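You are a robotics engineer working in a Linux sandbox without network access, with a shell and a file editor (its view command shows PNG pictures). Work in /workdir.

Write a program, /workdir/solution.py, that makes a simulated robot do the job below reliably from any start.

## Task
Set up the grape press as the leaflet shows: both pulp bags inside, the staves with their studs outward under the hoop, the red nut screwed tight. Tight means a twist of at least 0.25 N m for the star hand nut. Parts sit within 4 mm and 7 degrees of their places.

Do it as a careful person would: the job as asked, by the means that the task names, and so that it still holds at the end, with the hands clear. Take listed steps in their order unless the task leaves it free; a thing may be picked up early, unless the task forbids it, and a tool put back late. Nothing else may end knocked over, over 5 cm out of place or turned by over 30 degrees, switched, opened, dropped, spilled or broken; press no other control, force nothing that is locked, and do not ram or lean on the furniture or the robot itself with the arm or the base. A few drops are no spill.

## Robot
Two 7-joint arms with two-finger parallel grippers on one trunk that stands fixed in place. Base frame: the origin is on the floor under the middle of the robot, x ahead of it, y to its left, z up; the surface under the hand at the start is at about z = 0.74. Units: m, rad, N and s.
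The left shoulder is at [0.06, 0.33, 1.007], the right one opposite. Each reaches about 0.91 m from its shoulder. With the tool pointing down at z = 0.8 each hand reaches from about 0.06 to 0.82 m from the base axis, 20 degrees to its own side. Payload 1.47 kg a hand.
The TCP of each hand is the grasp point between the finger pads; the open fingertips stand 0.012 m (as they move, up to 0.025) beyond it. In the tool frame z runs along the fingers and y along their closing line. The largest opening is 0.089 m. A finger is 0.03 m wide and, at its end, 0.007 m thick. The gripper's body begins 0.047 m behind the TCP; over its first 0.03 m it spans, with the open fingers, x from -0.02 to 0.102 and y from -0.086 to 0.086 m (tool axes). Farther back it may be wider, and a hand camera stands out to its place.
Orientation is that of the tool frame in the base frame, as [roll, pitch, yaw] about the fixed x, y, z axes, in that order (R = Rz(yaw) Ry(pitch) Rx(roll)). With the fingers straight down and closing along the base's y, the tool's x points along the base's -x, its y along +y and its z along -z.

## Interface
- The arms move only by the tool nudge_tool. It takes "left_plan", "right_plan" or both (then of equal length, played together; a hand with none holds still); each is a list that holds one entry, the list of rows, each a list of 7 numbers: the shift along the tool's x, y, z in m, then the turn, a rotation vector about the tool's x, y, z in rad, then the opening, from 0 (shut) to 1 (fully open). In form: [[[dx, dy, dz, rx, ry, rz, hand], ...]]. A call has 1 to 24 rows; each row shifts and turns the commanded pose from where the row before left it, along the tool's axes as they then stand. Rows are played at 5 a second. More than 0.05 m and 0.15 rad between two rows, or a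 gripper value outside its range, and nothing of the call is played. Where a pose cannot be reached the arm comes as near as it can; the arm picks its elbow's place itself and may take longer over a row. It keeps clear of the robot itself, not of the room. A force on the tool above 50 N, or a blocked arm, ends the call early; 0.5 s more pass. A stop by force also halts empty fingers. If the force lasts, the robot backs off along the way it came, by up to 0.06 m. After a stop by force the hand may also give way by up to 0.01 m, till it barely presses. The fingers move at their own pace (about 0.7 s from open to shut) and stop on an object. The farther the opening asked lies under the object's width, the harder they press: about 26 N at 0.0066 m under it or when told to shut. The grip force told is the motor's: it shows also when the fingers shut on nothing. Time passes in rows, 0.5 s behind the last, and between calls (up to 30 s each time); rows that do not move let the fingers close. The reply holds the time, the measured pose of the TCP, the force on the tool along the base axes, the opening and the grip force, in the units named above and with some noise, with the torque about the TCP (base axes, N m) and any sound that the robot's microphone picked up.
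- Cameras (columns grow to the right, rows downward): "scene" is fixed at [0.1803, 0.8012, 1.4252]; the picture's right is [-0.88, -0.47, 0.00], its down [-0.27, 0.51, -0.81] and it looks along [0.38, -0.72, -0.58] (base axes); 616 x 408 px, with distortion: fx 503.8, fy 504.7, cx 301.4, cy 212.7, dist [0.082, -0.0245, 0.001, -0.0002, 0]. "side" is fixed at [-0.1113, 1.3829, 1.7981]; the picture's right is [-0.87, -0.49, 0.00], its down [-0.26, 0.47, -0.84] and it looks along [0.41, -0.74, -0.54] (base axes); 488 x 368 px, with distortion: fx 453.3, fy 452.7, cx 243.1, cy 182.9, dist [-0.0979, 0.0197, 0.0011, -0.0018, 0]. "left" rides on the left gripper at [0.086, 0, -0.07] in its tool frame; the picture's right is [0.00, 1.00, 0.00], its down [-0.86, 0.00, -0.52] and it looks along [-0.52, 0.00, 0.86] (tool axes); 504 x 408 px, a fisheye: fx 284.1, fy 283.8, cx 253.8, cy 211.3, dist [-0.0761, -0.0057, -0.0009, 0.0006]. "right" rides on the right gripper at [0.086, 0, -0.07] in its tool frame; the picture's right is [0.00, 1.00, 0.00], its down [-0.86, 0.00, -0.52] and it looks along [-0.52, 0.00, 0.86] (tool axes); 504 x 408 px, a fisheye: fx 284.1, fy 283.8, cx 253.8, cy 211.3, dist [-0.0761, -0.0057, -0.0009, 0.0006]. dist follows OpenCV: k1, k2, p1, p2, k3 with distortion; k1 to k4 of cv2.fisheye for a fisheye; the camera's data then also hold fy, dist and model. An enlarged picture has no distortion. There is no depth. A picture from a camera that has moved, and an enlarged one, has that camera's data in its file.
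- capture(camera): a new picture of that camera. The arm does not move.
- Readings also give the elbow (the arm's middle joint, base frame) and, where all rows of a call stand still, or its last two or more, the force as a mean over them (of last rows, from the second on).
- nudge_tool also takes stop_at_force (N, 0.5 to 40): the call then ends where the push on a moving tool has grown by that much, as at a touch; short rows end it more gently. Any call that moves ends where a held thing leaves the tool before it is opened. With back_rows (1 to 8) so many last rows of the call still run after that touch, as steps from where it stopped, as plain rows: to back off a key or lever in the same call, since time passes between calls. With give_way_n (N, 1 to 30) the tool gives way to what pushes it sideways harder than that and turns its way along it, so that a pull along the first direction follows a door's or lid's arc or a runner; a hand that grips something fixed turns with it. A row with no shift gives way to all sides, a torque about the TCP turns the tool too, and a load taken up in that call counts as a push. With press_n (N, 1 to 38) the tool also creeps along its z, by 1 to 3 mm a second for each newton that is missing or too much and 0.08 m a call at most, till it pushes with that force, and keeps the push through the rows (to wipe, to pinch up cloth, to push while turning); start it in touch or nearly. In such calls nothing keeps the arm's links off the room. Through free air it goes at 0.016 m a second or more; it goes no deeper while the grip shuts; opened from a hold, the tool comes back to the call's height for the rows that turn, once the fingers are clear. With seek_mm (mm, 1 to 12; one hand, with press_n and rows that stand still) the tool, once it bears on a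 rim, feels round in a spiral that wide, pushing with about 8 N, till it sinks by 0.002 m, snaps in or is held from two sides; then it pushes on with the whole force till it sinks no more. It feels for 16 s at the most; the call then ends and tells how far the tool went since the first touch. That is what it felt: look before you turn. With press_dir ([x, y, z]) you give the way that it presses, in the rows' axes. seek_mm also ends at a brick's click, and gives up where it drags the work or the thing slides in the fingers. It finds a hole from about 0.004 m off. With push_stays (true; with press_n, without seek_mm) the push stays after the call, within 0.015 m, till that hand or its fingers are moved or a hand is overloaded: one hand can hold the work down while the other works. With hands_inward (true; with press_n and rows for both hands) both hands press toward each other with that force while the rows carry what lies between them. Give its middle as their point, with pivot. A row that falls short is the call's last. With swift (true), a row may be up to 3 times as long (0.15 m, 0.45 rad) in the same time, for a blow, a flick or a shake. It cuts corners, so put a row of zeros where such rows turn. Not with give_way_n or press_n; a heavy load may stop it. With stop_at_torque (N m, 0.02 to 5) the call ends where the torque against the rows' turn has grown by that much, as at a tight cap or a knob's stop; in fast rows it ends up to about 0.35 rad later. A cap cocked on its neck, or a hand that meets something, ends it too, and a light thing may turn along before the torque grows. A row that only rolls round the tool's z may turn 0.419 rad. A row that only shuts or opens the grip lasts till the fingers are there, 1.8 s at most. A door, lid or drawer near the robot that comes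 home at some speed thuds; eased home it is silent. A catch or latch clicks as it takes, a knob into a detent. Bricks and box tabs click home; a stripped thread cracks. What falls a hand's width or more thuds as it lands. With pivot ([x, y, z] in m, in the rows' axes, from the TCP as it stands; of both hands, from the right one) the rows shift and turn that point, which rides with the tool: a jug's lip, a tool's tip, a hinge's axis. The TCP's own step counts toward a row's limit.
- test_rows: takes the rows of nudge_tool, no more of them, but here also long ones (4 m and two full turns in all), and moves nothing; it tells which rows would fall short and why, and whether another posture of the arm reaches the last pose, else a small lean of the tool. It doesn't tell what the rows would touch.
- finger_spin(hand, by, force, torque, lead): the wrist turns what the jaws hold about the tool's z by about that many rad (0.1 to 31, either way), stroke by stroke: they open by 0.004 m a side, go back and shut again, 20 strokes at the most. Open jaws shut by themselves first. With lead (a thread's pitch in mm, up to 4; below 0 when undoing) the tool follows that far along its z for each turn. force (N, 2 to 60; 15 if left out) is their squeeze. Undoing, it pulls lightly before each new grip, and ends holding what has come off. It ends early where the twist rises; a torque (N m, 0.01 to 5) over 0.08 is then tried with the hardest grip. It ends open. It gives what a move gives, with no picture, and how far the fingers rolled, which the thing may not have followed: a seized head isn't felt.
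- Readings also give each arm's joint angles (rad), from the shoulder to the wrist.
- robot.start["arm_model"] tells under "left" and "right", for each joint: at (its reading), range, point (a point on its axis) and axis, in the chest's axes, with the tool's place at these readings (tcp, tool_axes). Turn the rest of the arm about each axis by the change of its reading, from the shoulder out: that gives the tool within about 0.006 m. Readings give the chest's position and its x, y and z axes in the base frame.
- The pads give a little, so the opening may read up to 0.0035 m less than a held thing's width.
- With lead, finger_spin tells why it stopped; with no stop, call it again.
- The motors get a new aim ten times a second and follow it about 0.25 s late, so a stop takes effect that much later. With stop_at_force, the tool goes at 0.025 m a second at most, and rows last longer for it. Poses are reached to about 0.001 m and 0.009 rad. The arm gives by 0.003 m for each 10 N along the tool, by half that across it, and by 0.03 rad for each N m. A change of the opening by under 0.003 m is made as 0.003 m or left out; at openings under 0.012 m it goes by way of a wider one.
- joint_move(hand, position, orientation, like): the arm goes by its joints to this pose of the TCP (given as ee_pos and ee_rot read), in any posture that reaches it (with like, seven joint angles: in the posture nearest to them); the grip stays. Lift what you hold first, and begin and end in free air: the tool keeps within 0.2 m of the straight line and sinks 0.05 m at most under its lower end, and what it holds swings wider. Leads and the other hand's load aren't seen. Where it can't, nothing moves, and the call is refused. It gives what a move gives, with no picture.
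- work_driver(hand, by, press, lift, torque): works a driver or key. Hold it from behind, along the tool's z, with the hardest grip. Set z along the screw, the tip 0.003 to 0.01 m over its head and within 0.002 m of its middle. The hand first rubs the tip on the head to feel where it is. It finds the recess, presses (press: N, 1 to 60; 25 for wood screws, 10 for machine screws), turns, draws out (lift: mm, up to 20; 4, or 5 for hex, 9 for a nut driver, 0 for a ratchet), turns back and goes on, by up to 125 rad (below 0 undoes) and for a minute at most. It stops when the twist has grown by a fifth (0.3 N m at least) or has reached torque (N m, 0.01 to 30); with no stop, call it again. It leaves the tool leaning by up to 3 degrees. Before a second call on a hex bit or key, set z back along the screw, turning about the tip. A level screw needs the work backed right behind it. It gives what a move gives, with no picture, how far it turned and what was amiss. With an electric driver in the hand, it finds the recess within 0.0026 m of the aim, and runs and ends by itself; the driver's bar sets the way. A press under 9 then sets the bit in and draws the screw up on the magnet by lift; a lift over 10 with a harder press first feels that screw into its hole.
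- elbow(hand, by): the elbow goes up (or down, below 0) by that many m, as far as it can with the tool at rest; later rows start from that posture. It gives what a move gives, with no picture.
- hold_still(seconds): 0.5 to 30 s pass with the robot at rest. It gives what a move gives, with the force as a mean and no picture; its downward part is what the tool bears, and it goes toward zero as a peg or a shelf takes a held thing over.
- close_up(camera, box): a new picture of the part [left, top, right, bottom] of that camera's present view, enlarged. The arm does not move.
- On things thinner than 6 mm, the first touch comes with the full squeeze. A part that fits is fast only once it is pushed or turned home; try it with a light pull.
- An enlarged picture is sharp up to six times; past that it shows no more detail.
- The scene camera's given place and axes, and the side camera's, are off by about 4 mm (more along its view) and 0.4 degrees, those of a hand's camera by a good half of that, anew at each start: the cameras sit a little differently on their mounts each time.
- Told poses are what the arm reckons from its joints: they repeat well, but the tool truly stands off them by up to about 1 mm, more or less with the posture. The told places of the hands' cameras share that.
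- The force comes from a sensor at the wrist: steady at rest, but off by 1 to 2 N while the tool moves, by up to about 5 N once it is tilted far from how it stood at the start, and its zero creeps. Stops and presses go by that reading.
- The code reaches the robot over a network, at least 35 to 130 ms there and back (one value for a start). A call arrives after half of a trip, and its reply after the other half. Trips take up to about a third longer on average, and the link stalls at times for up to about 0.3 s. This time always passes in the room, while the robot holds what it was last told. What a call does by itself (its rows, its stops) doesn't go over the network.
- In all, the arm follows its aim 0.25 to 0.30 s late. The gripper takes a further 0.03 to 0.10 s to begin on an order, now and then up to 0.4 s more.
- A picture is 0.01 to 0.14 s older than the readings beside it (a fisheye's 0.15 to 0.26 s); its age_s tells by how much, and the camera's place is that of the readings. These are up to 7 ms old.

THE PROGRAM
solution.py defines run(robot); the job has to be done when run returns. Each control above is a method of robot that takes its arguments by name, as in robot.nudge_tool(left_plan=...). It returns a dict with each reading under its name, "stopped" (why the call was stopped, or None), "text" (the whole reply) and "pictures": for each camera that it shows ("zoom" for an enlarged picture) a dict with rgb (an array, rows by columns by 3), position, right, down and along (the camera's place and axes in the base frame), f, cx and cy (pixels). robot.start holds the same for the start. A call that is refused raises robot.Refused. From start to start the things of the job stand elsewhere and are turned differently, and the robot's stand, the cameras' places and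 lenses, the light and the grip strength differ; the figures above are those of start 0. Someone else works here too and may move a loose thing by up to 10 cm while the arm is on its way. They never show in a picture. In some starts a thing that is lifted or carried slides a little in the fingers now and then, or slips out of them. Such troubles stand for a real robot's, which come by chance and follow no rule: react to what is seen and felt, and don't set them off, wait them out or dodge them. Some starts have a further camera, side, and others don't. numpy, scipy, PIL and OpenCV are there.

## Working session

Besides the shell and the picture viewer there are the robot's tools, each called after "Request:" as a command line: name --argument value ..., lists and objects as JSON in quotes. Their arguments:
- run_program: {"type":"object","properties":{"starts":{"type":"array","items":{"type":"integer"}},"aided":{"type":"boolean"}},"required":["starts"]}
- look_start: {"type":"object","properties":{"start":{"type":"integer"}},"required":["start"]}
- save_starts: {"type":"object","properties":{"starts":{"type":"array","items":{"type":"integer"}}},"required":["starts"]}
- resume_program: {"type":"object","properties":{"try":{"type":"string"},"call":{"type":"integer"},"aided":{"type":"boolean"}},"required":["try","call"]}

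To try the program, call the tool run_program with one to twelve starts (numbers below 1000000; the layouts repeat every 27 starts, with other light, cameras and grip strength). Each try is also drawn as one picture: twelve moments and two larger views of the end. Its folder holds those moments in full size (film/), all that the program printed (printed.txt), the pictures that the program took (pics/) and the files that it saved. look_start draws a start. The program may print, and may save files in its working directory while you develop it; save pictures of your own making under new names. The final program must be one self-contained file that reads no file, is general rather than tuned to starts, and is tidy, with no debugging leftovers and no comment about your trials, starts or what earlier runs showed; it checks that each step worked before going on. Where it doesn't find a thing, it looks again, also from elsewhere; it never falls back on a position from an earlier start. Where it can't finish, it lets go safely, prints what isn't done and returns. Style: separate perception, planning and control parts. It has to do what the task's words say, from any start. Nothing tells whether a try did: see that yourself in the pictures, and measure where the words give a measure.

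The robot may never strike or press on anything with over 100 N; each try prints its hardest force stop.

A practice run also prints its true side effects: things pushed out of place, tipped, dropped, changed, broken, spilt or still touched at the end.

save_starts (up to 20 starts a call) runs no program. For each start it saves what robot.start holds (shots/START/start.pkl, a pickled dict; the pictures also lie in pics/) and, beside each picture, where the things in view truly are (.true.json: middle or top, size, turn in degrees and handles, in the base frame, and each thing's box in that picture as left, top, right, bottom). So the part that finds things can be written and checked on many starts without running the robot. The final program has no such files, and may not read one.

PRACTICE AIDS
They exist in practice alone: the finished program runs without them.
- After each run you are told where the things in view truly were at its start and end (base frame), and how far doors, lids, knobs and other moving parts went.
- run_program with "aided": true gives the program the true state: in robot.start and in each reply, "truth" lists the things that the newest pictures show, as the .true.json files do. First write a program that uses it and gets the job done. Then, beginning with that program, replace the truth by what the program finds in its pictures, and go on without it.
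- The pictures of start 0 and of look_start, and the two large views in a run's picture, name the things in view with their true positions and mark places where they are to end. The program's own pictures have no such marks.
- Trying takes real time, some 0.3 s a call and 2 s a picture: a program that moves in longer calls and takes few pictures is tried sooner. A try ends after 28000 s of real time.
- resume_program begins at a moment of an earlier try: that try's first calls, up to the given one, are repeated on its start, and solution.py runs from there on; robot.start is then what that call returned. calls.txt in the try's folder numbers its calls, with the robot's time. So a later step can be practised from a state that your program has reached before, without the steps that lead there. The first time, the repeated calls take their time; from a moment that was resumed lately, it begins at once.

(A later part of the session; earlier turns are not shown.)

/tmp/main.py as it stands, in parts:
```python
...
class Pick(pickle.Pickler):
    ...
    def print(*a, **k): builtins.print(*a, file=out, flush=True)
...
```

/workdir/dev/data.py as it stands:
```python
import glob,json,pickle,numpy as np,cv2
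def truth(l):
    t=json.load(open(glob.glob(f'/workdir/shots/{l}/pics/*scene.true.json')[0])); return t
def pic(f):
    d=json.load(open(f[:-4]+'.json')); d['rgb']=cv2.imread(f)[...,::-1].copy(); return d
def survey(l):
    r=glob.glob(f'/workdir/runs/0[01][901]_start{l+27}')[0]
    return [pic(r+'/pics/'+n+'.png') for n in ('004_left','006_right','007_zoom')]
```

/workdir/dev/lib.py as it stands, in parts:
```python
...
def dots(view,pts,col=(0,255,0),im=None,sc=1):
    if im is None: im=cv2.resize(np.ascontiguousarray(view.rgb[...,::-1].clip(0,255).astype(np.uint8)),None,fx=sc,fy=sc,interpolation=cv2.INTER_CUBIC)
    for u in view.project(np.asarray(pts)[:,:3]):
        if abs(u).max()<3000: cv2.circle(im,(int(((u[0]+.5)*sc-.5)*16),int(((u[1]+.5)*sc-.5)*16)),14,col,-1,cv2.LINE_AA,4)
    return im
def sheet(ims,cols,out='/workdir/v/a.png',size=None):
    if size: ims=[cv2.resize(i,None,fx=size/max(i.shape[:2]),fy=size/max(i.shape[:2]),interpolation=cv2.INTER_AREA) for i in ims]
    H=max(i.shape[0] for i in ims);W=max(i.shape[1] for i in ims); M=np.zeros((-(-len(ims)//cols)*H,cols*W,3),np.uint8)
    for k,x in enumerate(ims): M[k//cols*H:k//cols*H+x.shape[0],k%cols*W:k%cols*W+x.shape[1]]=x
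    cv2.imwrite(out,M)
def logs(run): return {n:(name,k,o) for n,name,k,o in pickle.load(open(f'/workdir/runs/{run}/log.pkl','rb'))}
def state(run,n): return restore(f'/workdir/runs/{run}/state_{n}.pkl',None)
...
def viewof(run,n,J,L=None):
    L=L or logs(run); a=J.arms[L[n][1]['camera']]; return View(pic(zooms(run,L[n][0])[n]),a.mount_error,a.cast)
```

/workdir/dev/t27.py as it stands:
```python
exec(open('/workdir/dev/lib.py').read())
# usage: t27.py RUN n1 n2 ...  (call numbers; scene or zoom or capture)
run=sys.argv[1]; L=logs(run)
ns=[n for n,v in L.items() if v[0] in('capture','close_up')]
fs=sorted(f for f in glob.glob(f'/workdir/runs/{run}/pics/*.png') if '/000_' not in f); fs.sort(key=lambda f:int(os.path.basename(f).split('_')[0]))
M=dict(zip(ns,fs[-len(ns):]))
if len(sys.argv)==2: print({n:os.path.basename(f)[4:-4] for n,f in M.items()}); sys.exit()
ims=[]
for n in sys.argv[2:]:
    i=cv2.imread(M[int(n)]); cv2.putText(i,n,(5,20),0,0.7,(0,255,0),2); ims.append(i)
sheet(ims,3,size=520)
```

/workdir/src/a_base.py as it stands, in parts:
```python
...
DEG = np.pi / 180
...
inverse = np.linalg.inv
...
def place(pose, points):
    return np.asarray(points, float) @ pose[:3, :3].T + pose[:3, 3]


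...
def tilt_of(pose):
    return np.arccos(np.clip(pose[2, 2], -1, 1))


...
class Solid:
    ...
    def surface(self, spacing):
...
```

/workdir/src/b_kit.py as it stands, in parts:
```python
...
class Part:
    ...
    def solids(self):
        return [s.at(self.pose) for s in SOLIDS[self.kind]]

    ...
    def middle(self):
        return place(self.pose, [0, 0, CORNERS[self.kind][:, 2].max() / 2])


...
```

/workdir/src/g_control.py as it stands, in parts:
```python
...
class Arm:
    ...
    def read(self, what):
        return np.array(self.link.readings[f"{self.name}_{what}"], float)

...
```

```bash
cd /workdir && python3 dev/t27.py 035_start104 558 562 568 572 482 322; cat src/d_see2a.py
```

```text
# ------------------------------------------------------------------ staves that lie anyhow

EDGE_BINS, LEAST_SUPPORT = 18, 0.5
STAVE_HALF = SOLIDS["stave"][0].half
BOX_SIGNS = np.array(list(itertools.product((-1, 1), repeat=3)))
BOX_EDGES = np.array([(a, b) for a, b in itertools.combinations(range(8), 2) if (BOX_SIGNS[a] != BOX_SIGNS[b]).sum() == 1])


class Sketch:
    """The straight edges of a view."""

    def __init__(self, view):
        self.view, logs = view, np.log(view.rgb + 10)
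        right, down = (cv2.Sobel(logs, cv2.CV_32F, *order) / 8 for order in ((1, 0), (0, 1)))
        x, y = np.meshgrid(*2 * [np.arange(-6, 7)])
        layers = []
        for angle in np.arange(EDGE_BINS) * np.pi / EDGE_BINS:
            c, s = np.float32(np.cos(angle)), np.float32(np.sin(angle))
            line = np.exp(-(c * y - s * x) ** 2 * 2 - (c * x + s * y) ** 2 / 24).astype(np.float32)
            across, along = (norm(cv2.filter2D(slope, -1, line / line.sum()), axis=2)
                             for slope in (c * down - s * right, c * right + s * down))
            beside = (np.abs(c * x + s * y) < 0.6) & (np.hypot(x, y) < 2.5)
            ridge = np.clip((across - 2 * along - 2 * np.median(across)) / 0.012, 0, 1)
            ridge *= across >= cv2.dilate(across, beside.astype(np.uint8))
            layers.append(np.max([share * cv2.dilate(ridge, np.ones((n, n))) for n, share in ((1, 1), (3, 0.9), (5, 0.6))], 0))
        self.field = np.array(layers)
        self.wood = cv2.dilate(view.mask("stave").astype(np.uint8), np.ones((3, 3)))
        shades = [90 * (logs[..., 0] - 3), 128 + 120 * (logs[..., 0] - logs[..., 2] - 0.3)]
        found = [cv2.createLineSegmentDetector().detect(np.clip(shade, 0, 255).astype(np.uint8))[0] for shade in shades]
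        self.segments = np.vstack([lines for lines in found if lines is not None] + [np.zeros((0, 1, 4))]).reshape(-1, 2, 2)

    def support(self, ends, count=8):
        """How much of each line in space, given by its ends, runs along edges."""
        start, end = np.moveaxis(self.view.project(ends), -2, 0)
        way = end - start
        layer = np.round(np.arctan2(way[..., 1], way[..., 0]) / np.pi * EDGE_BINS).astype(int) % EDGE_BINS
        pixels = start[..., None, :] + way[..., None, :] * ((np.arange(count) + 0.7) / (count + 0.4))[:, None]
        x, y = np.moveaxis(np.clip(pixels.round().astype(int), 0, self.view.size - 1), -1, 0)
        return (self.field[layer[..., None], y, x] * self.view.shows(pixels, 2)).mean(-1)


def long_edges(sketches):
    """Lines in space, no longer than a stave, that all the views show as edges."""
    heights, found = np.arange(TABLE_Z - 0.002, MAT_Z + 0.14, 0.002)[:, None], []
    for sketch in sketches:
        for segment in sketch.segments:
            starts, ends = (sketch.view.on_level(pixel, heights) for pixel in segment)
            lines = np.stack(np.broadcast_arrays(starts[:, None], ends[None]), 2).reshape(-1, 2, 3)
            lengths = norm(lines[:, 1] - lines[:, 0], axis=1)
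            lines = lines[(lengths > 0.03) & (lengths < STAVE_HEIGHT + 0.003)]
            if len(lines) and norm(segment[1] - segment[0]) > 0.06 * sketch.view.focal[0]:
                support = np.min([other.support(lines, 12) for other in sketches if other is not sketch], 0)
                found += [lines[support.argmax()]] if support.max() > 0.5 else []
    return found


def boxes_along(line):
    """Poses of the middles of all stave-sized boxes that have this line on a long edge."""
    length = norm(line[1] - line[0])
    frame = shift(*line.mean(0)) @ spin(*swing(UP, unit(line[1] - line[0])))
    spare = max(STAVE_HEIGHT - length, 0) / 2
    rolls = np.array([frame @ spin(z=roll) for roll in np.arange(0, 360, 6) * DEG])
    middles = np.array([shift(STAVE_HALF[0] - 0.0003, side * (STAVE_HALF[1] - 0.0003), slide)
                        for side in (1, -1) for slide in np.linspace(-spare, spare, int(spare / 0.0012) + 1)])
    return (rolls[:, None] @ middles).reshape(-1, 4, 4)


def box_support(sketches, poses):
    """How well the views show the edges and the wood of stave-sized boxes, given by their middles."""
    def placed(points):
        return (points * STAVE_HALF) @ np.swapaxes(poses[:, :3, :3], 1, 2) + poses[:, None, :3, 3]

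    edges, sides = placed(BOX_SIGNS * (1 - 0.0003 / STAVE_HALF))[:, BOX_EDGES], BOX_SIGNS[BOX_EDGES].mean(1)
    inside = placed(np.array(list(itertools.product((-0.6, 0.6), (-0.8, 0.8), (-0.9, -0.45, 0, 0.45, 0.9)))))
    total = weight = wood = 0
    for sketch in sketches:
        eyes = np.einsum("nij,ni->nj", poses[:, :3, :3], sketch.view.pose[:3, 3] - poses[:, :3, 3])
        facing = (eyes[:, None] * sides > STAVE_HALF).sum(2)
        weights = np.array([0, 1, 0.5])[facing] * np.where(sides[:, 2] == 0, 1, 0.5)
        total, weight = total + (weights * sketch.support(edges, 6)).sum(1), weight + weights.sum(1)
        wood += sketch.view.sample(sketch.wood, inside).mean(1) / len(sketches)
    return total / weight * wood


def best_box(sketches, frame, pose, spread, rounds=7):
    """The box that the views show best near this one, and its support.
    `spread` tells how far to search along and about the axes of a frame."""
    draw, within = np.random.default_rng(0), inverse(frame) @ pose
    middle, spread = np.zeros((1, 6)), np.array(spread, float)
    for _ in range(rounds):
        values = np.vstack([middle, middle[draw.integers(len(middle), size=300)] + draw.normal(size=(300, 6)) * spread])
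        poses = np.tile(np.eye(4), (len(values), 1, 1))
        poses[:, :3, :3], poses[:, :3, 3] = Rotation.from_rotvec(values[:, 3:]).as_matrix(), values[:, :3]
        support = box_support(sketches, frame @ poses @ within)
        middle, spread = values[np.argsort(-support)[:12]], spread * 0.6
    return frame @ offset(middle[0]) @ within, support.max()


def settle_stave(sketches, pose):
    """How a stave stands that may have been rocked about its foot; None if it is not there."""
    half, foot = shift(z=STAVE_HEIGHT / 2), pose @ shift(z=RACK_HEIGHT / 2)
    found, support = best_box(sketches, foot, pose @ half, [0.0005, 0.0005, 0.0002, 0.02, 0.02, 0.02])
    if support < 0.7:
        rocked = [best_box(sketches, foot, turned(pose @ half, foot[:3, :2] @ rock, foot[:3, 3]), [0.0007, 0.0007, 0.0003, 0.04, 0.04, 0.03])
                  for rock in ((0.1, 0), (-0.1, 0), (0, 0.12), (0, -0.12))]
        found, support = max([(found, support)] + rocked, key=lambda fit: fit[1])
    found = found @ inverse(half)
    print("   settle", (place(inverse(pose), place(found, STAVE_HEIGHT * UP)) * 1000).round(1)[:2], round(support, 2))  # dbg
    if support < LEAST_SUPPORT:
        return None
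    return pose if norm(place(found, STAVE_HEIGHT * UP) - place(pose, STAVE_HEIGHT * UP)) < 0.0035 else found


def with_stud(views, middle, likely, ground):
    """The stave that fills a box, turned as its dark stud shows and has room; else as is most like a likely pose."""
    def evidence(pose):
        stud, body, marks = place(pose, [[x, 0, STUD_HEIGHT] for x in (0.008, 0.010, 0.012)]), SOLIDS["stave"][0].at(pose), []
        for view in views:
            grey = (np.abs(view.warm) < 0.17) & (view.cool < 0.10) & (view.cool > -0.25) & ~view.burnt
            marks += list(view.sample(grey, stud)[unhidden(view, stud, [body], 0.0015)] - 0.4)
        return (sum(marks) / (len(marks) + 2) + 100 * min(clearance(stud, ground) + 0.002, 0)
                - norm((pose - likely)[:3, 3]) + 0.01 * pose[:3, 0] @ likely[:3, 0])

    poses = [middle @ spin(x=flip) @ spin(z=turn) @ shift(z=-STAVE_HEIGHT / 2) for flip, turn in itertools.product((0, np.pi), repeat=2)]
    print("   stud", [round(evidence(pose), 2) for pose in poses])  # dbg
    return max(poses, key=evidence)


def find_stave(sketches, bodies, rests):
    """The middle of the stave-like box that three views show best, outside some bodies and lying on
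    something that it can rest on; None if they show none."""
    def can_lie(pose, play):
        axis, skin = place(pose, np.linspace(-0.04, 0.04, 17)[:, None] * UP), Solid(pose, STAVE_HALF).surface(0.006)
        return clearance(axis, bodies) > STAVE_HALF[0] - play and clearance(skin, rests) < play

    found = []
    for line in long_edges(sketches):
        poses = boxes_along(line)
        support = box_support(sketches, poses)
        found.append((poses[support.argmax()], support.max()))
    starts = []
    for pose, _ in sorted(found, key=lambda one: -one[1]):
        if len(starts) < 10 and all(norm((pose - other)[:3, 3]) > 0.003 for other in starts) and can_lie(pose, 0.005):
            starts.append(pose)
    fits = [best_box(sketches, pose, pose, [0.0012, 0.0012, 0.002, 0.025, 0.025, 0.1]) for pose in starts]
    print("   boxes", len(found), [(round(s, 2), (p[:3, 3] * 1000).round().tolist(), can_lie(p, 0.0028)) for p, s in sorted(fits, key=lambda f: -f[1])[:4]])  # dbg
    return max([(None, LEAST_SUPPORT)] + [fit for fit in fits if can_lie(fit[0], 0.0028)], key=lambda fit: fit[1])[0]
```

View /workdir/v/a.png

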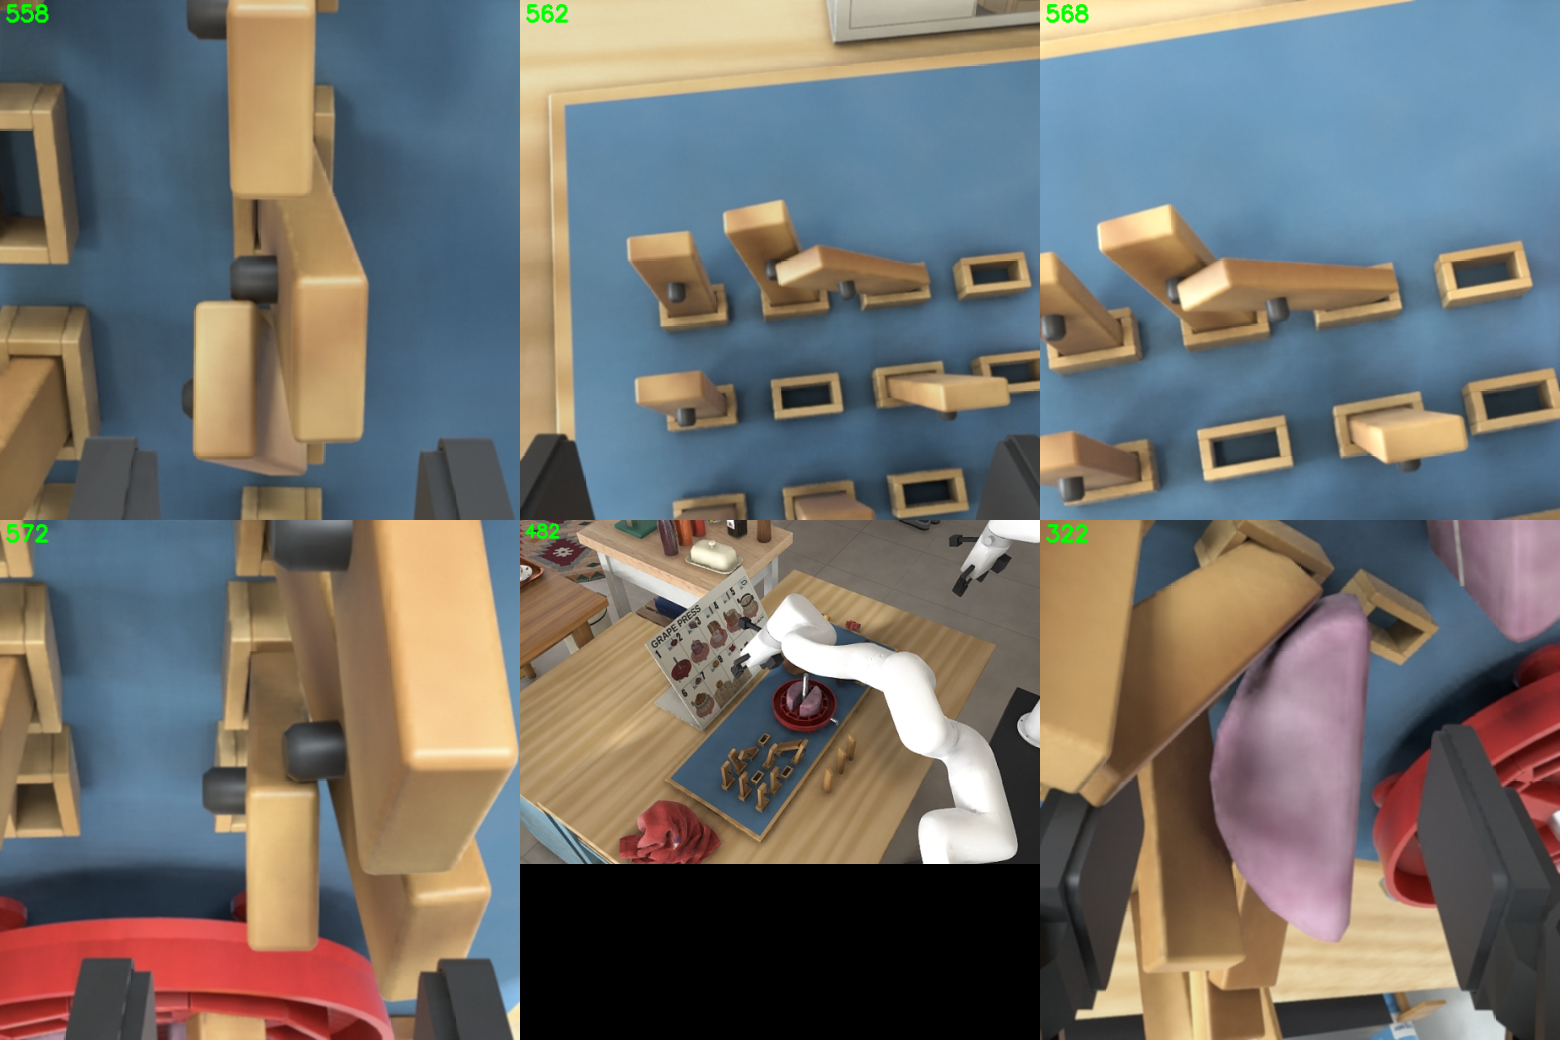

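```bash
cd /workdir && ls runs/035_start104/state_* | sed 's/.*state_//;s/.pkl//' | sort -n | tr '\n' ' '; python3 - <<'E'
exec(open('/workdir/dev/lib.py').read())
L=logs('035_start104')
for n in (466,481,554):
    J=state('035_start104',n); print(n)
    for s in J.parts[:12]: print('  ',place(inverse(J.press),s.middle()).round(3),round(tilt_of(s.pose)/DEG),s.is_placed,s.is_disturbed)
ims=[]
for n in (560,562,564):
    v=viewof('035_start104',n,J,L); im=None
    for s in J.parts[:12]: im=dots(v,s.solids()[0].surface(1.0),(0,255,0) if not s.is_placed else (0,0,255),im)
    ims.append(im)
sheet(ims,3,size=520)
E
sed -n 338,350p runs/035_start104/dbg.txt | cut -c1-250
```

```text
23 37 99 400 466 481 522 538 554 697 739 813 829 848 857 876 912 1008 1088 1102 1253 1254 1266 1269 1284 1287 1318 1327 1337 1340 1350 1351 1364 1439 1440 1454 1484 1528 1743 1744 466
   [-0.083  0.155  0.047] 10 False False
   [-0.185  0.062  0.037] 1 False False
   [-0.075  0.265  0.048] 0 False False
   [-0.075  0.32   0.047] 0 False False
   [0.199 0.17  0.001] 88 False False
   [-0.048  0.153  0.047] 44 False False
   [-0.185  0.185  0.034] 1 False False
   [-0.02   0.32   0.048] 0 False False
   [-0.183  0.115  0.036] 1 False False
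   [-0.024  0.209  0.049] 8 False False
   [0.037 0.273 0.048] 12 False False
   [0.035 0.32  0.048] 0 False False
481
   [-0.083  0.155  0.047] 10 False False
   [-0.185  0.062  0.037] 1 False False
   [-0.075  0.265  0.048] 0 False False
   [-0.075  0.32   0.047] 0 False False
   [ 0.198  0.129 -0.001] 89 False False
   [-0.048  0.153  0.047] 44 False False
   [-0.185  0.185  0.034] 1 False False
   [-0.02   0.32   0.048] 0 False False
   [-0.183  0.115  0.036] 1 False False
   [-0.024  0.209  0.049] 8 False False
   [0.037 0.273 0.048] 12 False False
   [0.035 0.32  0.048] 0 False False
554
   [-0.083  0.155  0.047] 10 False False
   [ 0.052 -0.031  0.075] 0 True True
   [-0.075  0.265  0.048] 0 False False
   [-0.075  0.32   0.047] 0 False False
   [ 0.198  0.129 -0.001] 89 True False
   [0.03  0.052 0.074] 0 True True
   [-0.185  0.185  0.034] 1 False False
   [-0.02   0.32   0.048] 0 False False
   [ 0.029 -0.054  0.074] 0 True True
   [-0.024  0.209  0.049] 8 False False
   [0.037 0.273 0.048] 12 False False
   [0.035 0.32  0.048] 0 False False
== checkpoint stave 3 call 554 t 1751.5
[1752s #554] stave for 30
[1756s #555] take stave left cost 0.6 w 0.01 0.027 roll 0 lean [4, 8] to [0.705 0.018 0.792] 0
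   elbow 0 35 20 1.300000000000182 [-0.2 -0.6  0.2]
   settle [-7.4  2.7] 0.63
   settle [-1.6  0.2] 0.78
   settle [2.5 0.3] 0.85
   settle [-2.   0.2] 0.78
   boxes 203 [(np.float64(0.85), [685.0, 222.0, 797.0], np.True_), (np.float64(0.84), [685.0, 222.0, 798.0], np.True_), (np.float64(0.78), [691.0, 260.0, 802.0], np.True_), (np.float64(0.77), [692.0, 262.0, 802.0], np.True_)]
   stud [np.float64(-0.35), np.float64(-0.33), np.float64(-0.37), np.float64(0.35)]
[1778s #564] found stave [0.6848 0.2216 0.7974] tilt 44 stud [-1.   -0.07 -0.07]
   boxes 135 [(np.float64(0.89), [684.0, 222.0, 798.0], np.True_), (np.float64(0.81), [691.0, 260.0, 803.0], np.True_), (np.float64(0.74), [684.0, 222.0, 796.0], np.True_), (np.float64(0.58), [682.0, 221.0, 782.0], np.True_)]
   stud [np.float64(-0.39), np.float64(-0.37), np.float64(-0.21), np.float64(0.44)]
```

```bash
cd /workdir && sed -n 28,250p runs/035_start104/dbg.txt | grep "found stave\|boxes\|take " | sed 's/np.float64//g;s/np.True_/T/g;s/np.False_/F/g;s/\.0//g' | cut -c1-150 | head -70
```

```text
[173s #109] take stave left cost 0.4 w 01 027 roll 0 lean [0, 0] to [0.467 0.107 0.74 ] 0
   boxes 217 [((0.56), [680, 226, 798], T), ((0.55), [677, 230, 794], T), ((0.52), [589, 141, 810], F), ((0.51), [627, 197, 799], T)]
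[228s #122] found stave [0.6797 0.2263 0.7982] tilt 44 stud [-0.98 -0.12 -0.14]
   boxes 124 [((0.61), [627, 198, 799], T), ((0.55), [680, 226, 798], T), ((0.37), [628, 211, 804], T), ((0.35), [627, 211, 802], T)]
[259s #128] found stave [0.6274 0.1984 0.7992] tilt 8 stud [-0.99  0.   -0.14]
   boxes 196 [((0.54), [680, 227, 798], T), ((0.5), [627, 199, 799], T), ((0.45), [692, 282, 755], F), ((0.43), [625, 198, 800], T)]
[281s #134] found stave [0.6796 0.2272 0.7975] tilt 42 stud [-0.98 -0.12 -0.13]
   boxes 114 [((0.62), [627, 198, 799], T), ((0.56), [680, 227, 798], T), ((0.56), [680, 227, 798], T), ((0.37), [628, 211, 804], T)]
[308s #140] found stave [0.6272 0.1976 0.7989] tilt 8 stud [-0.99 -01 -0.14]
[308s #140] take stave left cost 0.4 w 01 027 roll 0 lean [10, 0] to [0.467 0.107 0.74 ] 0
   boxes 323 [((0.51), [593, 142, 815], T), ((0.51), [534, 93, 764], T), ((0.51), [600, 142, 795], T), ((0.48), [594, 143, 809], T)]
[382s #162] found stave [0.5928 0.1423 0.8148] tilt 18 stud [ 0.98  02 -0.21]
   boxes 139 [((0.54), [602, 141, 797], T), ((0.54), [603, 141, 797], T), ((0.48), [626, 198, 800], T), ((0.47), [535, 88, 764], T)]
[423s #169] found stave [0.602  0.1411 0.797 ] tilt 41 stud [-0.75  05 -0.66]
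   boxes 230 [((0.55), [588, 141, 810], F), ((0.53), [680, 226, 798], T), ((0.51), [678, 229, 795], T), ((0.48), [627, 199, 799], T)]
[449s #175] found stave [0.6798 0.2259 0.7984] tilt 43 stud [-0.98 -0.11 -0.14]
   boxes 124 [((0.58), [627, 197, 799], T), ((0.56), [680, 226, 798], T), ((0.36), [627, 211, 804], T), ((0.34), [621, 231, 830], T)]
[481s #181] found stave [0.6267 0.1973 0.7989] tilt 7 stud [-0.99 -0.   -0.13]
   boxes 26 [((0.87), [469, 102, 788], T), ((0.86), [469, 102, 789], T), ((0.82), [469, 102, 789], T), ((0.42), [463, 86, 791], F)]
[507s #188] found stave [0.4689 0.1015 0.7877] tilt 1 stud [-0.47 -0.88 -0.  ]
   boxes 229 [((0.55), [588, 141, 812], F), ((0.53), [589, 141, 813], F), ((0.52), [680, 226, 800], T), ((0.52), [680, 226, 800], T)]
[523s #194] found stave [0.6805 0.2263 0.7997] tilt 43 stud [-0.98 -0.12 -0.14]
   boxes 131 [((0.58), [628, 198, 802], T), ((0.57), [628, 197, 802], T), ((0.54), [681, 226, 801], T), ((0.54), [681, 225, 801], T)]
[555s #200] found stave [0.6276 0.1975 0.8017] tilt 8 stud [-0.99  02 -0.13]
[555s #200] take stave left cost 0.4 w 01 027 roll 0 lean [0, 0] to [0.468 047 0.74 ] 0
   boxes 58 [((0.82), [468, 49, 789], T), ((0.82), [468, 49, 789], T), ((0.48), [463, 38, 791], F), ((09), [549, 26, 792], T)]
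[627s #221] found stave [0.4677 0493 0.7886] tilt 1 stud [-0.51 -0.86  02]
   boxes 298 [((0.53), [535, 222, 763], T), ((0.52), [624, 198, 801], T), ((0.52), [624, 197, 800], T), ((0.51), [530, 185, 744], F)]
[646s #227] found stave [0.5348 0.2216 0.7632] tilt 90 stud [-0.97  0.    0.23]
   boxes 48 [((0.24), [620, 239, 800], F), ((0.16), [594, 141, 808], F), ((0.15), [596, 141, 805], T)]
   boxes 253 [((0.5), [831, 169, 763], T), ((0.49), [832, 129, 763], T), ((0.45), [837, 121, 742], F), ((0.45), [681, 233, 807], T)]
[704s #240] found stave [0.8314 0.1685 0.7627] tilt 89 stud [-0.98 -0.   -0.22]
   boxes 37 [((0.54), [851, 159, 753], T), ((0.52), [851, 124, 750], T), ((0.49), [832, 192, 744], F), ((0.48), [851, 126, 753], T)]
[740s #247] found stave [0.851  0.1586 0.7533] tilt 88 stud [ 0.28 -03 -0.96]
   boxes 219 [((0.54), [681, 225, 801], T), ((0.52), [626, 200, 802], T), ((0.51), [680, 228, 800], T), ((0.5), [628, 198, 802], T)]
[760s #255] found stave [0.6806 0.2254 0.8006] tilt 44 stud [-0.98 -0.13 -0.14]
   boxes 125 [((0.57), [628, 197, 801], T), ((0.55), [681, 226, 801], T), ((0.55), [681, 226, 801], T), ((0.55), [681, 226, 801], T)]
[791s #261] found stave [0.628  0.1971 0.8015] tilt 8 stud [-0.99 -03 -0.14]
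   boxes 227 [((0.54), [681, 226, 800], T), ((0.53), [680, 226, 800], T), ((0.52), [626, 200, 801], T), ((0.52), [627, 199, 801], T)]
[816s #268] found stave [0.6806 0.2257 0.8004] tilt 44 stud [-0.98 -0.14 -0.13]
   boxes 129 [((0.57), [627, 197, 801], T), ((0.56), [627, 197, 801], T), ((0.52), [681, 225, 801], T), ((0.41), [679, 229, 805], T)]
[846s #274] found stave [0.6274 0.1972 0.801 ] tilt 8 stud [-0.99  01 -0.14]
[846s #274] take stave left cost 0.4 w 01 027 roll 0 lean [0, 0] to [0.467 0.167 0.74 ] 0
   boxes 237 [((0.54), [680, 225, 798], T), ((0.53), [680, 226, 798], T), ((0.52), [601, 141, 796], T), ((0.5), [602, 141, 797], T)]
[919s #296] found stave [0.6804 0.2255 0.7984] tilt 44 stud [-0.98 -0.13 -0.14]
   boxes 134 [((0.6), [627, 198, 799], T), ((0.57), [680, 226, 798], T), ((0.57), [680, 226, 798], T), ((0.35), [627, 211, 804], T)]
[951s #302] found stave [0.6269 0.1977 0.7992] tilt 8 stud [-0.99 -02 -0.14]
   boxes 78 [((0.87), [467, 172, 786], T), ((0.87), [467, 172, 786], T), ((0.41), [529, 249, 760], T), ((0.36), [582, 168, 757], F)]
[974s #308] found stave [0.4671 0.1718 0.7865] tilt 1 stud [-0.49 -0.87  01]
   boxes 233 [((0.54), [680, 226, 798], T), ((0.52), [602, 141, 796], T), ((0.52), [680, 227, 798], T), ((0.5), [530, 195, 744], F)]
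[994s #314] found stave [0.6801 0.2261 0.7983] tilt 44 stud [-0.98 -0.12 -0.13]
   boxes 131 [((0.66), [627, 198, 799], T), ((0.57), [680, 226, 798], T), ((0.54), [680, 226, 797], T), ((0.35), [627, 211, 804], T)]
[1025s #320] found stave [0.6269 0.1976 0.7989] tilt 8 stud [-0.99 -0.   -0.14]
[1025s #320] take bag left cost 4 w 04 061 roll 6 lean [21, 20] to [ 0.466 -073  0.74 ] 0
   boxes 246 [((0.53), [588, 141, 811], F), ((0.52), [530, 242, 745], F), ((0.52), [681, 225, 797], T), ((0.52), [530, 182, 744], F)]
[1066s #336] found stave [0.681  0.2252 0.7973] tilt 43 stud [-0.98 -0.11 -0.14]
   boxes 132 [((0.57), [627, 197, 800], T), ((0.57), [627, 198, 800], T), ((0.54), [680, 225, 797], T), ((0.36), [684, 282, 798], F)]
[1099s #342] found stave [0.6268 0.1973 0.7996] tilt 8 stud [-0.99 -03 -0.14]
   boxes 248 [((0.55), [680, 226, 797], T), ((0.53), [677, 229, 793], T), ((0.53), [601, 141, 796], T), ((0.48), [591, 141, 805], T)]
[1124s #349] found stave [0.6804 0.2256 0.7969] tilt 43 stud [-0.99 -0.12 -0.12]
   boxes 139 [((0.58), [627, 198, 800], T), ((0.57), [680, 225, 797], T), ((0.56), [625, 197, 799], T), ((0.56), [681, 226, 797], T)]
[1156s #355] found stave [0.6268 0.1975 0.7998] tilt 8 stud [-0.99 -02 -0.14]
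[1156s #355] take bag left cost 4.9 w 04 061 roll 6 lean [22, 20] to [ 0.466 -073  0.74 ] 0
   boxes 237 [((0.54), [681, 226, 797], T), ((0.49), [601, 140, 796], T), ((0.49), [678, 229, 793], T), ((0.47), [682, 227, 796], T)]
[1208s #373] found stave [0.6811 0.2257 0.7967] tilt 43 stud [-0.99 -0.11 -0.11]
   boxes 134 [((0.56), [627, 198, 799], T), ((0.56), [627, 198, 799], T), ((0.55), [681, 225, 798], T), ((0.54), [681, 225, 797], T)]
[1240s #379] found stave [0.6268 0.1976 0.7991] tilt 8 stud [-0.99 -01 -0.14]
   boxes 235 [((0.56), [681, 226, 796], T), ((0.54), [682, 225, 797], T), ((0.51), [590, 141, 812], F), ((0.48), [627, 197, 801], T)]
[1266s #386] found stave [0.6807 0.2259 0.7965] tilt 41 stud [-0.99 -0.11 -09]
   boxes 142 [((0.55), [627, 197, 801], T), ((0.55), [627, 197, 801], T), ((0.54), [682, 225, 799], T), ((0.4), [681, 227, 798], T)]
```

```bash
cd /workdir && python3 dev/t27.py 035_start70 781 796 822 918 958 1121; python3 - <<'E'
import cv2
a=cv2.imread('/workdir/v/a.png'); cv2.imwrite('/workdir/v/a.png',a[[*range(0,345),*range(520,865)]])
E
grep -v "boxes\|stud \|elbow\|checkpoint\|settle" runs/035_start70/dbg.txt | sed -n '/DROP hoop \[0.441/,$p' | cut -c1-125 | sed 's/np.float64//g' | head -90
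```

```text
DROP hoop [0.441 0.07  0.932]
[1504s #673] SETBACK dropped hoop
   recognise hoop [0.6358 0.1156 0.7553] yaw 38.8 tilt 4.1 mis 1.51
   recognise hoop [0.6388 0.1133 0.7578] yaw 41.2 tilt 4.2 mis 1.48
[1566s #700]   elsewhere hoop 0.002 [0.636 0.332 0.76 ]
   recognise hoop [0.6113 0.3497 0.7644] yaw 120.4 tilt 67.4 mis 1.51
[1583s #705]   elsewhere hoop 0.056 [0.636 0.388 0.76 ]
   recognise hoop [0.6368 0.3361 0.7289] yaw -41.9 tilt 9.0 mis 1.43
   recognise hoop [0.6173 0.1204 0.814 ] yaw -110.9 tilt 41.6 mis 1.44
   recognise hoop [0.6481 0.1087 0.8819] yaw 121.3 tilt 5.9 mis 1.45
   recognise hoop [0.6945 0.1159 0.7331] yaw -168.8 tilt 41.7 mis 1.22
   recognise hoop [0.7011 0.1106 0.7354] yaw -158.4 tilt 49.8 mis 1.18
   recognise hoop [0.6569 0.0863 0.8488] yaw -174.4 tilt 43.3 mis 1.51
   recognise hoop [0.6569 0.0865 0.849 ] yaw -174.6 tilt 43.3 mis 1.51
[1712s #752]   elsewhere hoop 0.0 [0.636 0.334 0.76 ]
   recognise hoop [0.6591 0.3501 0.7858] yaw 58.7 tilt 65.8 mis 1.47
[1729s #757]   elsewhere hoop 0.054 [0.636 0.388 0.76 ]
   recognise hoop [0.6095 0.3827 0.7637] yaw -123.8 tilt 65.1 mis 1.49
   recognise hoop [0.6353 0.3505 0.756 ] yaw -34.9 tilt 5.3 mis 1.39
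   recognise hoop [0.6158 0.1224 0.8187] yaw -109.2 tilt 41.3 mis 1.44
   recognise hoop [0.6898 0.1446 0.7063] yaw 153.9 tilt 45.1 mis 1.21
   recognise hoop [0.675  0.1153 0.7266] yaw -169.8 tilt 30.3 mis 1.14
[1797s #780] TROUBLE Trouble('the hoop lies where no hand can take it')
   recognise plate [ 0.7693 -0.0294  0.7521] yaw -1.0 tilt 0.0 mis 0.08
[1828s #787] take plate right cost 1.2 w 0.042 0.063 roll 0 lean [16, 16] to [0.655 0.13  0.833] 0
   again plate [ 0.2  0.2 -0. ] [-0.  0.  0.] mis 0.14
   grip plate 0.042 27.9 [-0.8 -0.9 -0.3]
DROP plate [0.677 0.099 0.932]
[1843s #796] SETBACK dropped plate
[1851s #799]   elsewhere plate 0.024 [0.671 0.122 0.833]
   recognise plate [0.6566 0.1306 0.8156] yaw -0.2 tilt 3.0 mis 0.92
   recognise plate [0.6519 0.1228 0.8004] yaw 90.6 tilt 24.7 mis 0.72
[1866s #807] TROUBLE Trouble('the plate lies where no hand can take it')
   recognise washer [ 0.7    -0.3325  0.7398] yaw -2.0 tilt 0.0 mis 0.23
[1905s #814] take washer right cost 0.9 w 0.034 0.054 roll 0 lean [16, 16] to [0.655 0.13  0.88 ] 0
   again washer [ 0.2 -0.   0. ] [-0.  0. -0.] mis 0.43
   grip washer 0.034 27.4 [-0.5 -1.  -0.6]
DROP washer [0.653 0.131 0.933]
[1920s #822] SETBACK dropped washer
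[1933s #831]   elsewhere washer 0.079 [0.645 0.052 0.794]
[1940s #841]   elsewhere washer 0.122 [0.729 0.035 0.752]
[2017s #904] TROUBLE Trouble('the washer is not to be found')
   twins [(0, (0.18), (-0.1)), (180, (0.66), (8.0))]
   recognise nut [ 0.7675 -0.1634  0.7519] yaw 37.2 tilt 0.0 mis 0.18
[2024s #910] take nut right cost 0.4 w 0.041 0.062 roll 0 lean [10, 10] to [0.483 0.009 0.74 ] 0
   again nut [ 0.3 -0.2 -0. ] [ 0.   0.  -0.1] mis 0.58
   grip nut 0.0451 28.3 [-0.1 -1.1 -0.6]
DROP nut [0.484 0.009 0.932]
[2040s #918] SETBACK dropped nut
[2073s #943]   elsewhere nut 0.003 [0.352 0.215 0.752]
   twins [(9, (0.68), (-1.2)), (165, (0.89), (3.0))]
   recognise nut [0.3489 0.2154 0.7412] yaw -14.2 tilt 9.2 mis 0.68
[2084s #949] take nut right cost 0.2 w 0.041 0.062 roll 0 lean [9, 0] to [0.483 0.009 0.74 ] 0
   again nut [ 0.1  0.4 -0. ] [-0.  -0.  -0.3] mis 1.39
   grip nut 0.0424 27.6 [-0.8 -0.4 -0.2]
DROP nut [0.439 0.078 0.932]
[2100s #958] SETBACK dropped nut
[2133s #983]   elsewhere nut 0.009 [0.337 0.293 0.752]
   twins [(9, (1.16), (-4.9)), (178, (0.92), (-0.3))]
   recognise nut [0.3325 0.2873 0.7653] yaw -2.3 tilt 177.6 mis 0.92
   twins [(8, (1.11), (-5.9)), (171, (0.86), (-2.5))]
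   recognise nut [0.3325 0.2864 0.7656] yaw -2.5 tilt 170.6 mis 0.86
[2152s #995] take nut right cost 8.6 w 0.041 0.062 roll 6 lean [31, 43] to [0.489 0.058 0.765] 100
   again nut [-2.   1.2 -0. ] [-0.  -0.   0.2] mis 1.43
   missed [-6.2  4.7 13.2] [-0.5 -2.  -0.8]
[2179s #1005]   elsewhere nut 0.007 [0.336 0.294 0.752]
   twins [(10, (1.22), (-5.6)), (178, (0.89), (-0.6))]
   recognise nut [0.3323 0.2873 0.7649] yaw -2.6 tilt 178.2 mis 0.89
[2191s #1010] take nut right cost 7.9 w 0.041 0.062 roll 0 lean [45, 35] to [0.494 0.003 0.765] 100
   again nut [-0.5  0.4 -0. ] [-0.  -0.   0.1] mis 0.92
   grip nut 0.03 28.2 [-0.5 -1.3  4.3]
   missed [1.6 1.9 4.5] [-1.2 -1.9 -0.2]
[2216s #1023]   elsewhere nut 0.006 [0.335 0.293 0.752]
   twins [(10, (1.15), (-4.9)), (178, (0.86), (-0.6))]
   recognise nut [0.331  0.2859 0.765 ] yaw -2.7 tilt 177.7 mis 0.86
[2221s #1027] take nut left cost 8.6 w 0.041 0.062 roll 0 lean [40, 43] to [0.483 0.057 0.765] 100
   again nut [-1.3  1.2  0. ] [-0.  -0.  -0.6] mis 1.28
   grip nut 0.0504 28.0 [ 1.8 -1.4  3.3]
   missed [-0.7 -0.2 -0.3] [ 1.2 -0.1 -0.4]
   twins [(16, (1.29), (-4.7)), (178, (1.17), (-0.3))]
   recognise nut [0.3282 0.2873 0.7651] yaw -6.4 tilt 178.3 mis 1.17
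[2255s #1042]   elsewhere nut 0.007 [0.333 0.293 0.752]
   twins [(17, (1.28), (-5.3)), (177, (1.17), (-1.0))]
   recognise nut [0.3282 0.2868 0.7648] yaw -6.6 tilt 176.9 mis 1.17
   twins [(97, (2.85), (-5.3)), (97, (2.94), (-5.1))]
   recognise nut [0.6555 0.1321 0.8837] yaw -168.7 tilt 97.2 mis 2.85
[2283s #1065]   elsewhere nut 0.027 [0.653 0.183 0.812]
   twins [(38, (2.85), (-4.9)), (66, (3.02), (-0.0))]
   recognise nut [0.6543 0.1718 0.8614] yaw -87.5 tilt 65.8 mis 3.02
   twins [(16, (3.19), (5.5)), (160, (3.22), (6.4))]Traceback (most recent call last):
  File "<stdin>", line 2, in <module>
IndexError: index 688 is out of bounds for axis 0 with size 688
```

View /workdir/v/a.png

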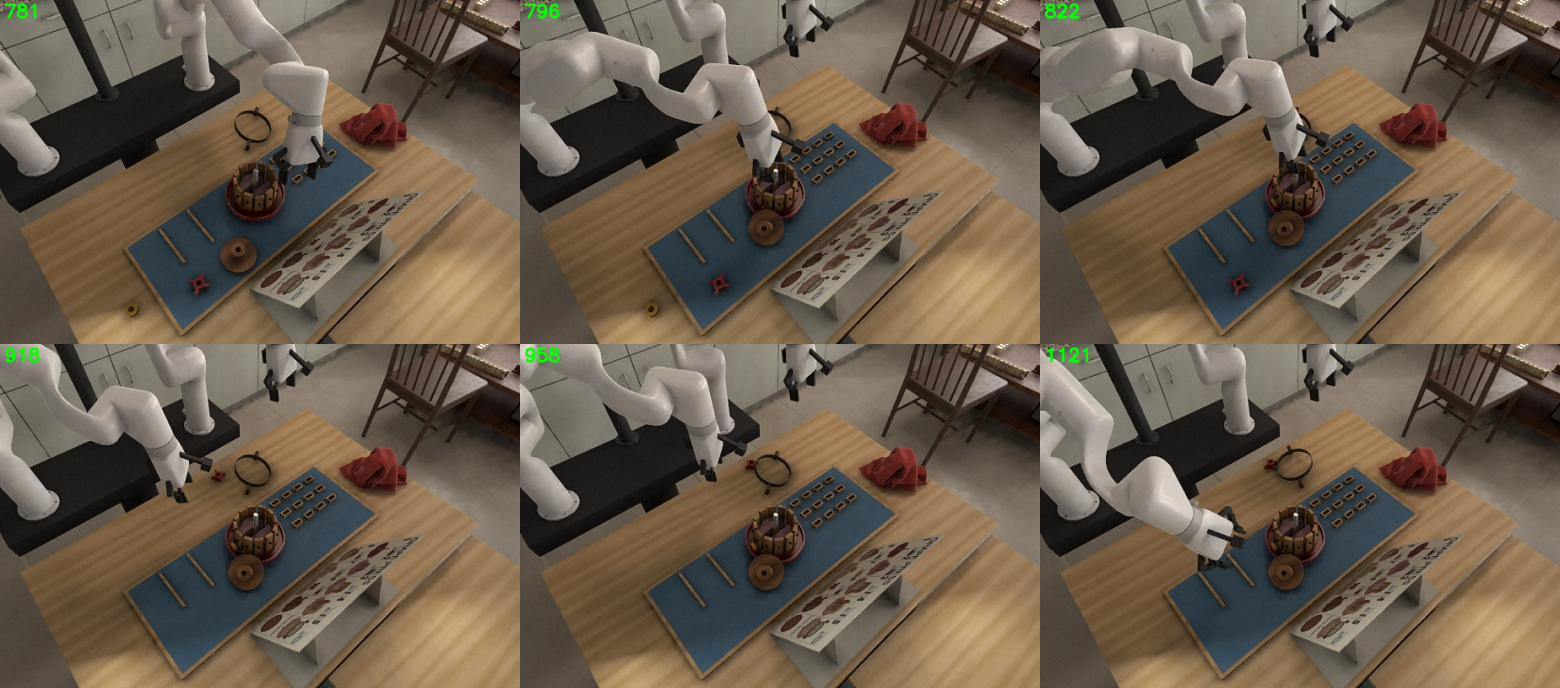

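```bash
cd /workdir && cat src/d_see2b.py; grep -n "def find_hoop" -B12 -A24 src/c_see.py src/d_see2.py | cut -d- -f3- | head -70; python3 dev/t27.py 035_start70 | tr ',' '\n' | awk -F: '$1>672 && $1<703 || $1>795 && $1<846 || $1>994 && $1<1030' | tr -d "'" | tr '\n' ' '
```

```text
# ----------------------------------------------------------------------------- the hoop

def dark_lines(view, ignored, width):
    """High on what is grey and darker than its surroundings, and narrower than so many pixels."""
    bright = view.rgb.max(-1) + 1
    around = cv2.morphologyEx(bright, cv2.MORPH_CLOSE, np.ones((int(width) | 1,) * 2, np.uint8))
    return np.minimum(1 - bright / around, 0.3) * ((view.warm < 0.2) & ~covered(view, ignored) & (bright > 2))


def outlines_image(view):
    """High on edges of any contrast."""
    slopes = [cv2.Sobel(view.rgb, cv2.CV_32F, dx, 1 - dx) for dx in (0, 1)]
    return cv2.dilate(np.minimum(np.sqrt(np.square(slopes).sum((0, 3))) / 40, 1), np.ones((3, 3), np.uint8))


def find_rings(views, images, radius, near):
    """Poses of a ring that the images show round a point, at any height and leaning any way; the likeliest first."""
    step, span, found = 0.002, pair(radius + 0.06), []
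    leans = [spin(z=2 * np.pi * k / count) @ spin(y=tilt * DEG)
             for tilt, count in zip(range(0, 64, 9), (1, 6, 12, 16, 20, 24, 24, 24)) for k in range(count)]
    for lean, z in itertools.product(leans, np.arange(TABLE_Z, MAT_Z + SPINDLE_TOP, 0.01)):
        if z - radius * np.sin(tilt_of(lean)) > TABLE_Z - 0.005:
            grid = level_grid(shift(*near[:2], z) @ lean, span, span, 0, step)
            seen = sum(view.sample(image, grid) for view, image in zip(views, images))
            score = ring_mean(seen, radius / step - 0.8, radius / step + 0.8)
            found.append((score.max(), shift(*grid[np.unravel_index(score.argmax(), score.shape)]) @ lean))
    return [pose for _, pose in sorted(found, key=lambda one: -one[0])[:16]]


def hoop_on(views, ring):
    """The hoop whose band has this middle and lean, turned as the two brown spots beside it are."""
    poses = [ring @ shift(z=-HOOP_BAND / 2) @ spin(z=angle) for angle in np.arange(-90, 90, 2) * DEG]
    spots = np.array([place(pose, [[0, s * HANDLE_RADIUS, z] for s in (1, -1) for z in (0.02, 0.03, HANDLE_TOP)]) for pose in poses])
    brown = sum(view.sample((view.warm > 0.0) & (view.cool > -0.3), spots) for view in views).reshape(len(poses), 2, 3).sum(2)
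    brown = np.sqrt(brown).sum(1)
    return poses[sum(np.roll(brown, k) for k in range(-2, 3)).argmax()]


def find_hoop(views, press, ignored):
    """The pose, roughly, of a hoop that lies about level on the board or the table; or None."""
    step = 0.002
    grid = level_grid(press, TABLE_X, TABLE_Y, HOOP_ON_BARS + HOOP_BAND / 2, step)
    score = 0
    for view in views:
        bright = view.sample(view.rgb.max(-1), grid) + 1
        around = cv2.morphologyEx(bright, cv2.MORPH_CLOSE, np.ones((7, 7), np.uint8))
        line = np.minimum(1 - bright / around, 0.3) * view.sample((view.warm < 0.2) & ~covered(view, ignored), grid) * (bright > 2)
        score = np.maximum(score, ring_mean(line.astype(np.float32), HOOP_RADIUS / step - 1, HOOP_RADIUS / step + 1))
    return hoop_on(views, shift(*grid[np.unravel_index(score.argmax(), score.shape)])) if score.max() > 0.07 else None


def band_edges(view, pose):
    """The inner and the outer outline of the hoop's band, the band on the higher side."""
    eye, edges = place(inverse(pose), view.pose[:3, 3]), []
    for side in (1, -1):
        ring = circle_edges(HOOP_RADIUS + side * HOOP_THICKNESS / 2, 0, 90, side > 0)
        wall_shows = side * ((eye - ring[:, :3]) * ring[:, :3]).sum(1) > 0
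        ring[~wall_shows, 2] = HOOP_BAND
        edges.append(ring[np.abs(ring[:, 0]) > 0.01])
    return np.vstack(edges)
 673: scene  677: left  678: zoom  680: zoom  682: left  683: zoom  685: zoom  688: left  690: left  696: left  697: right  700: left  701: zoom  796: scene  799: left  800: zoom  802: zoom  804: left  805: zoom  807: zoom  808: scene  811: right  812: zoom  814: zoom  816: zoom  822: scene  826: left  827: zoom  829: zoom  831: left  832: zoom  834: zoom  836: left  837: zoom  839: zoom  841: left  842: zoom  844: zoom  998: _zoom  1005: _left  1006: _zoom  1008: _zoom  1014: _zoom  1023: _left  1024: _zoom  1027: _zoom 
```

```bash
cd /workdir && python3 dev/t27.py 035_start70 696 697 799 800 1006 1014
```

```text
(no output)
```

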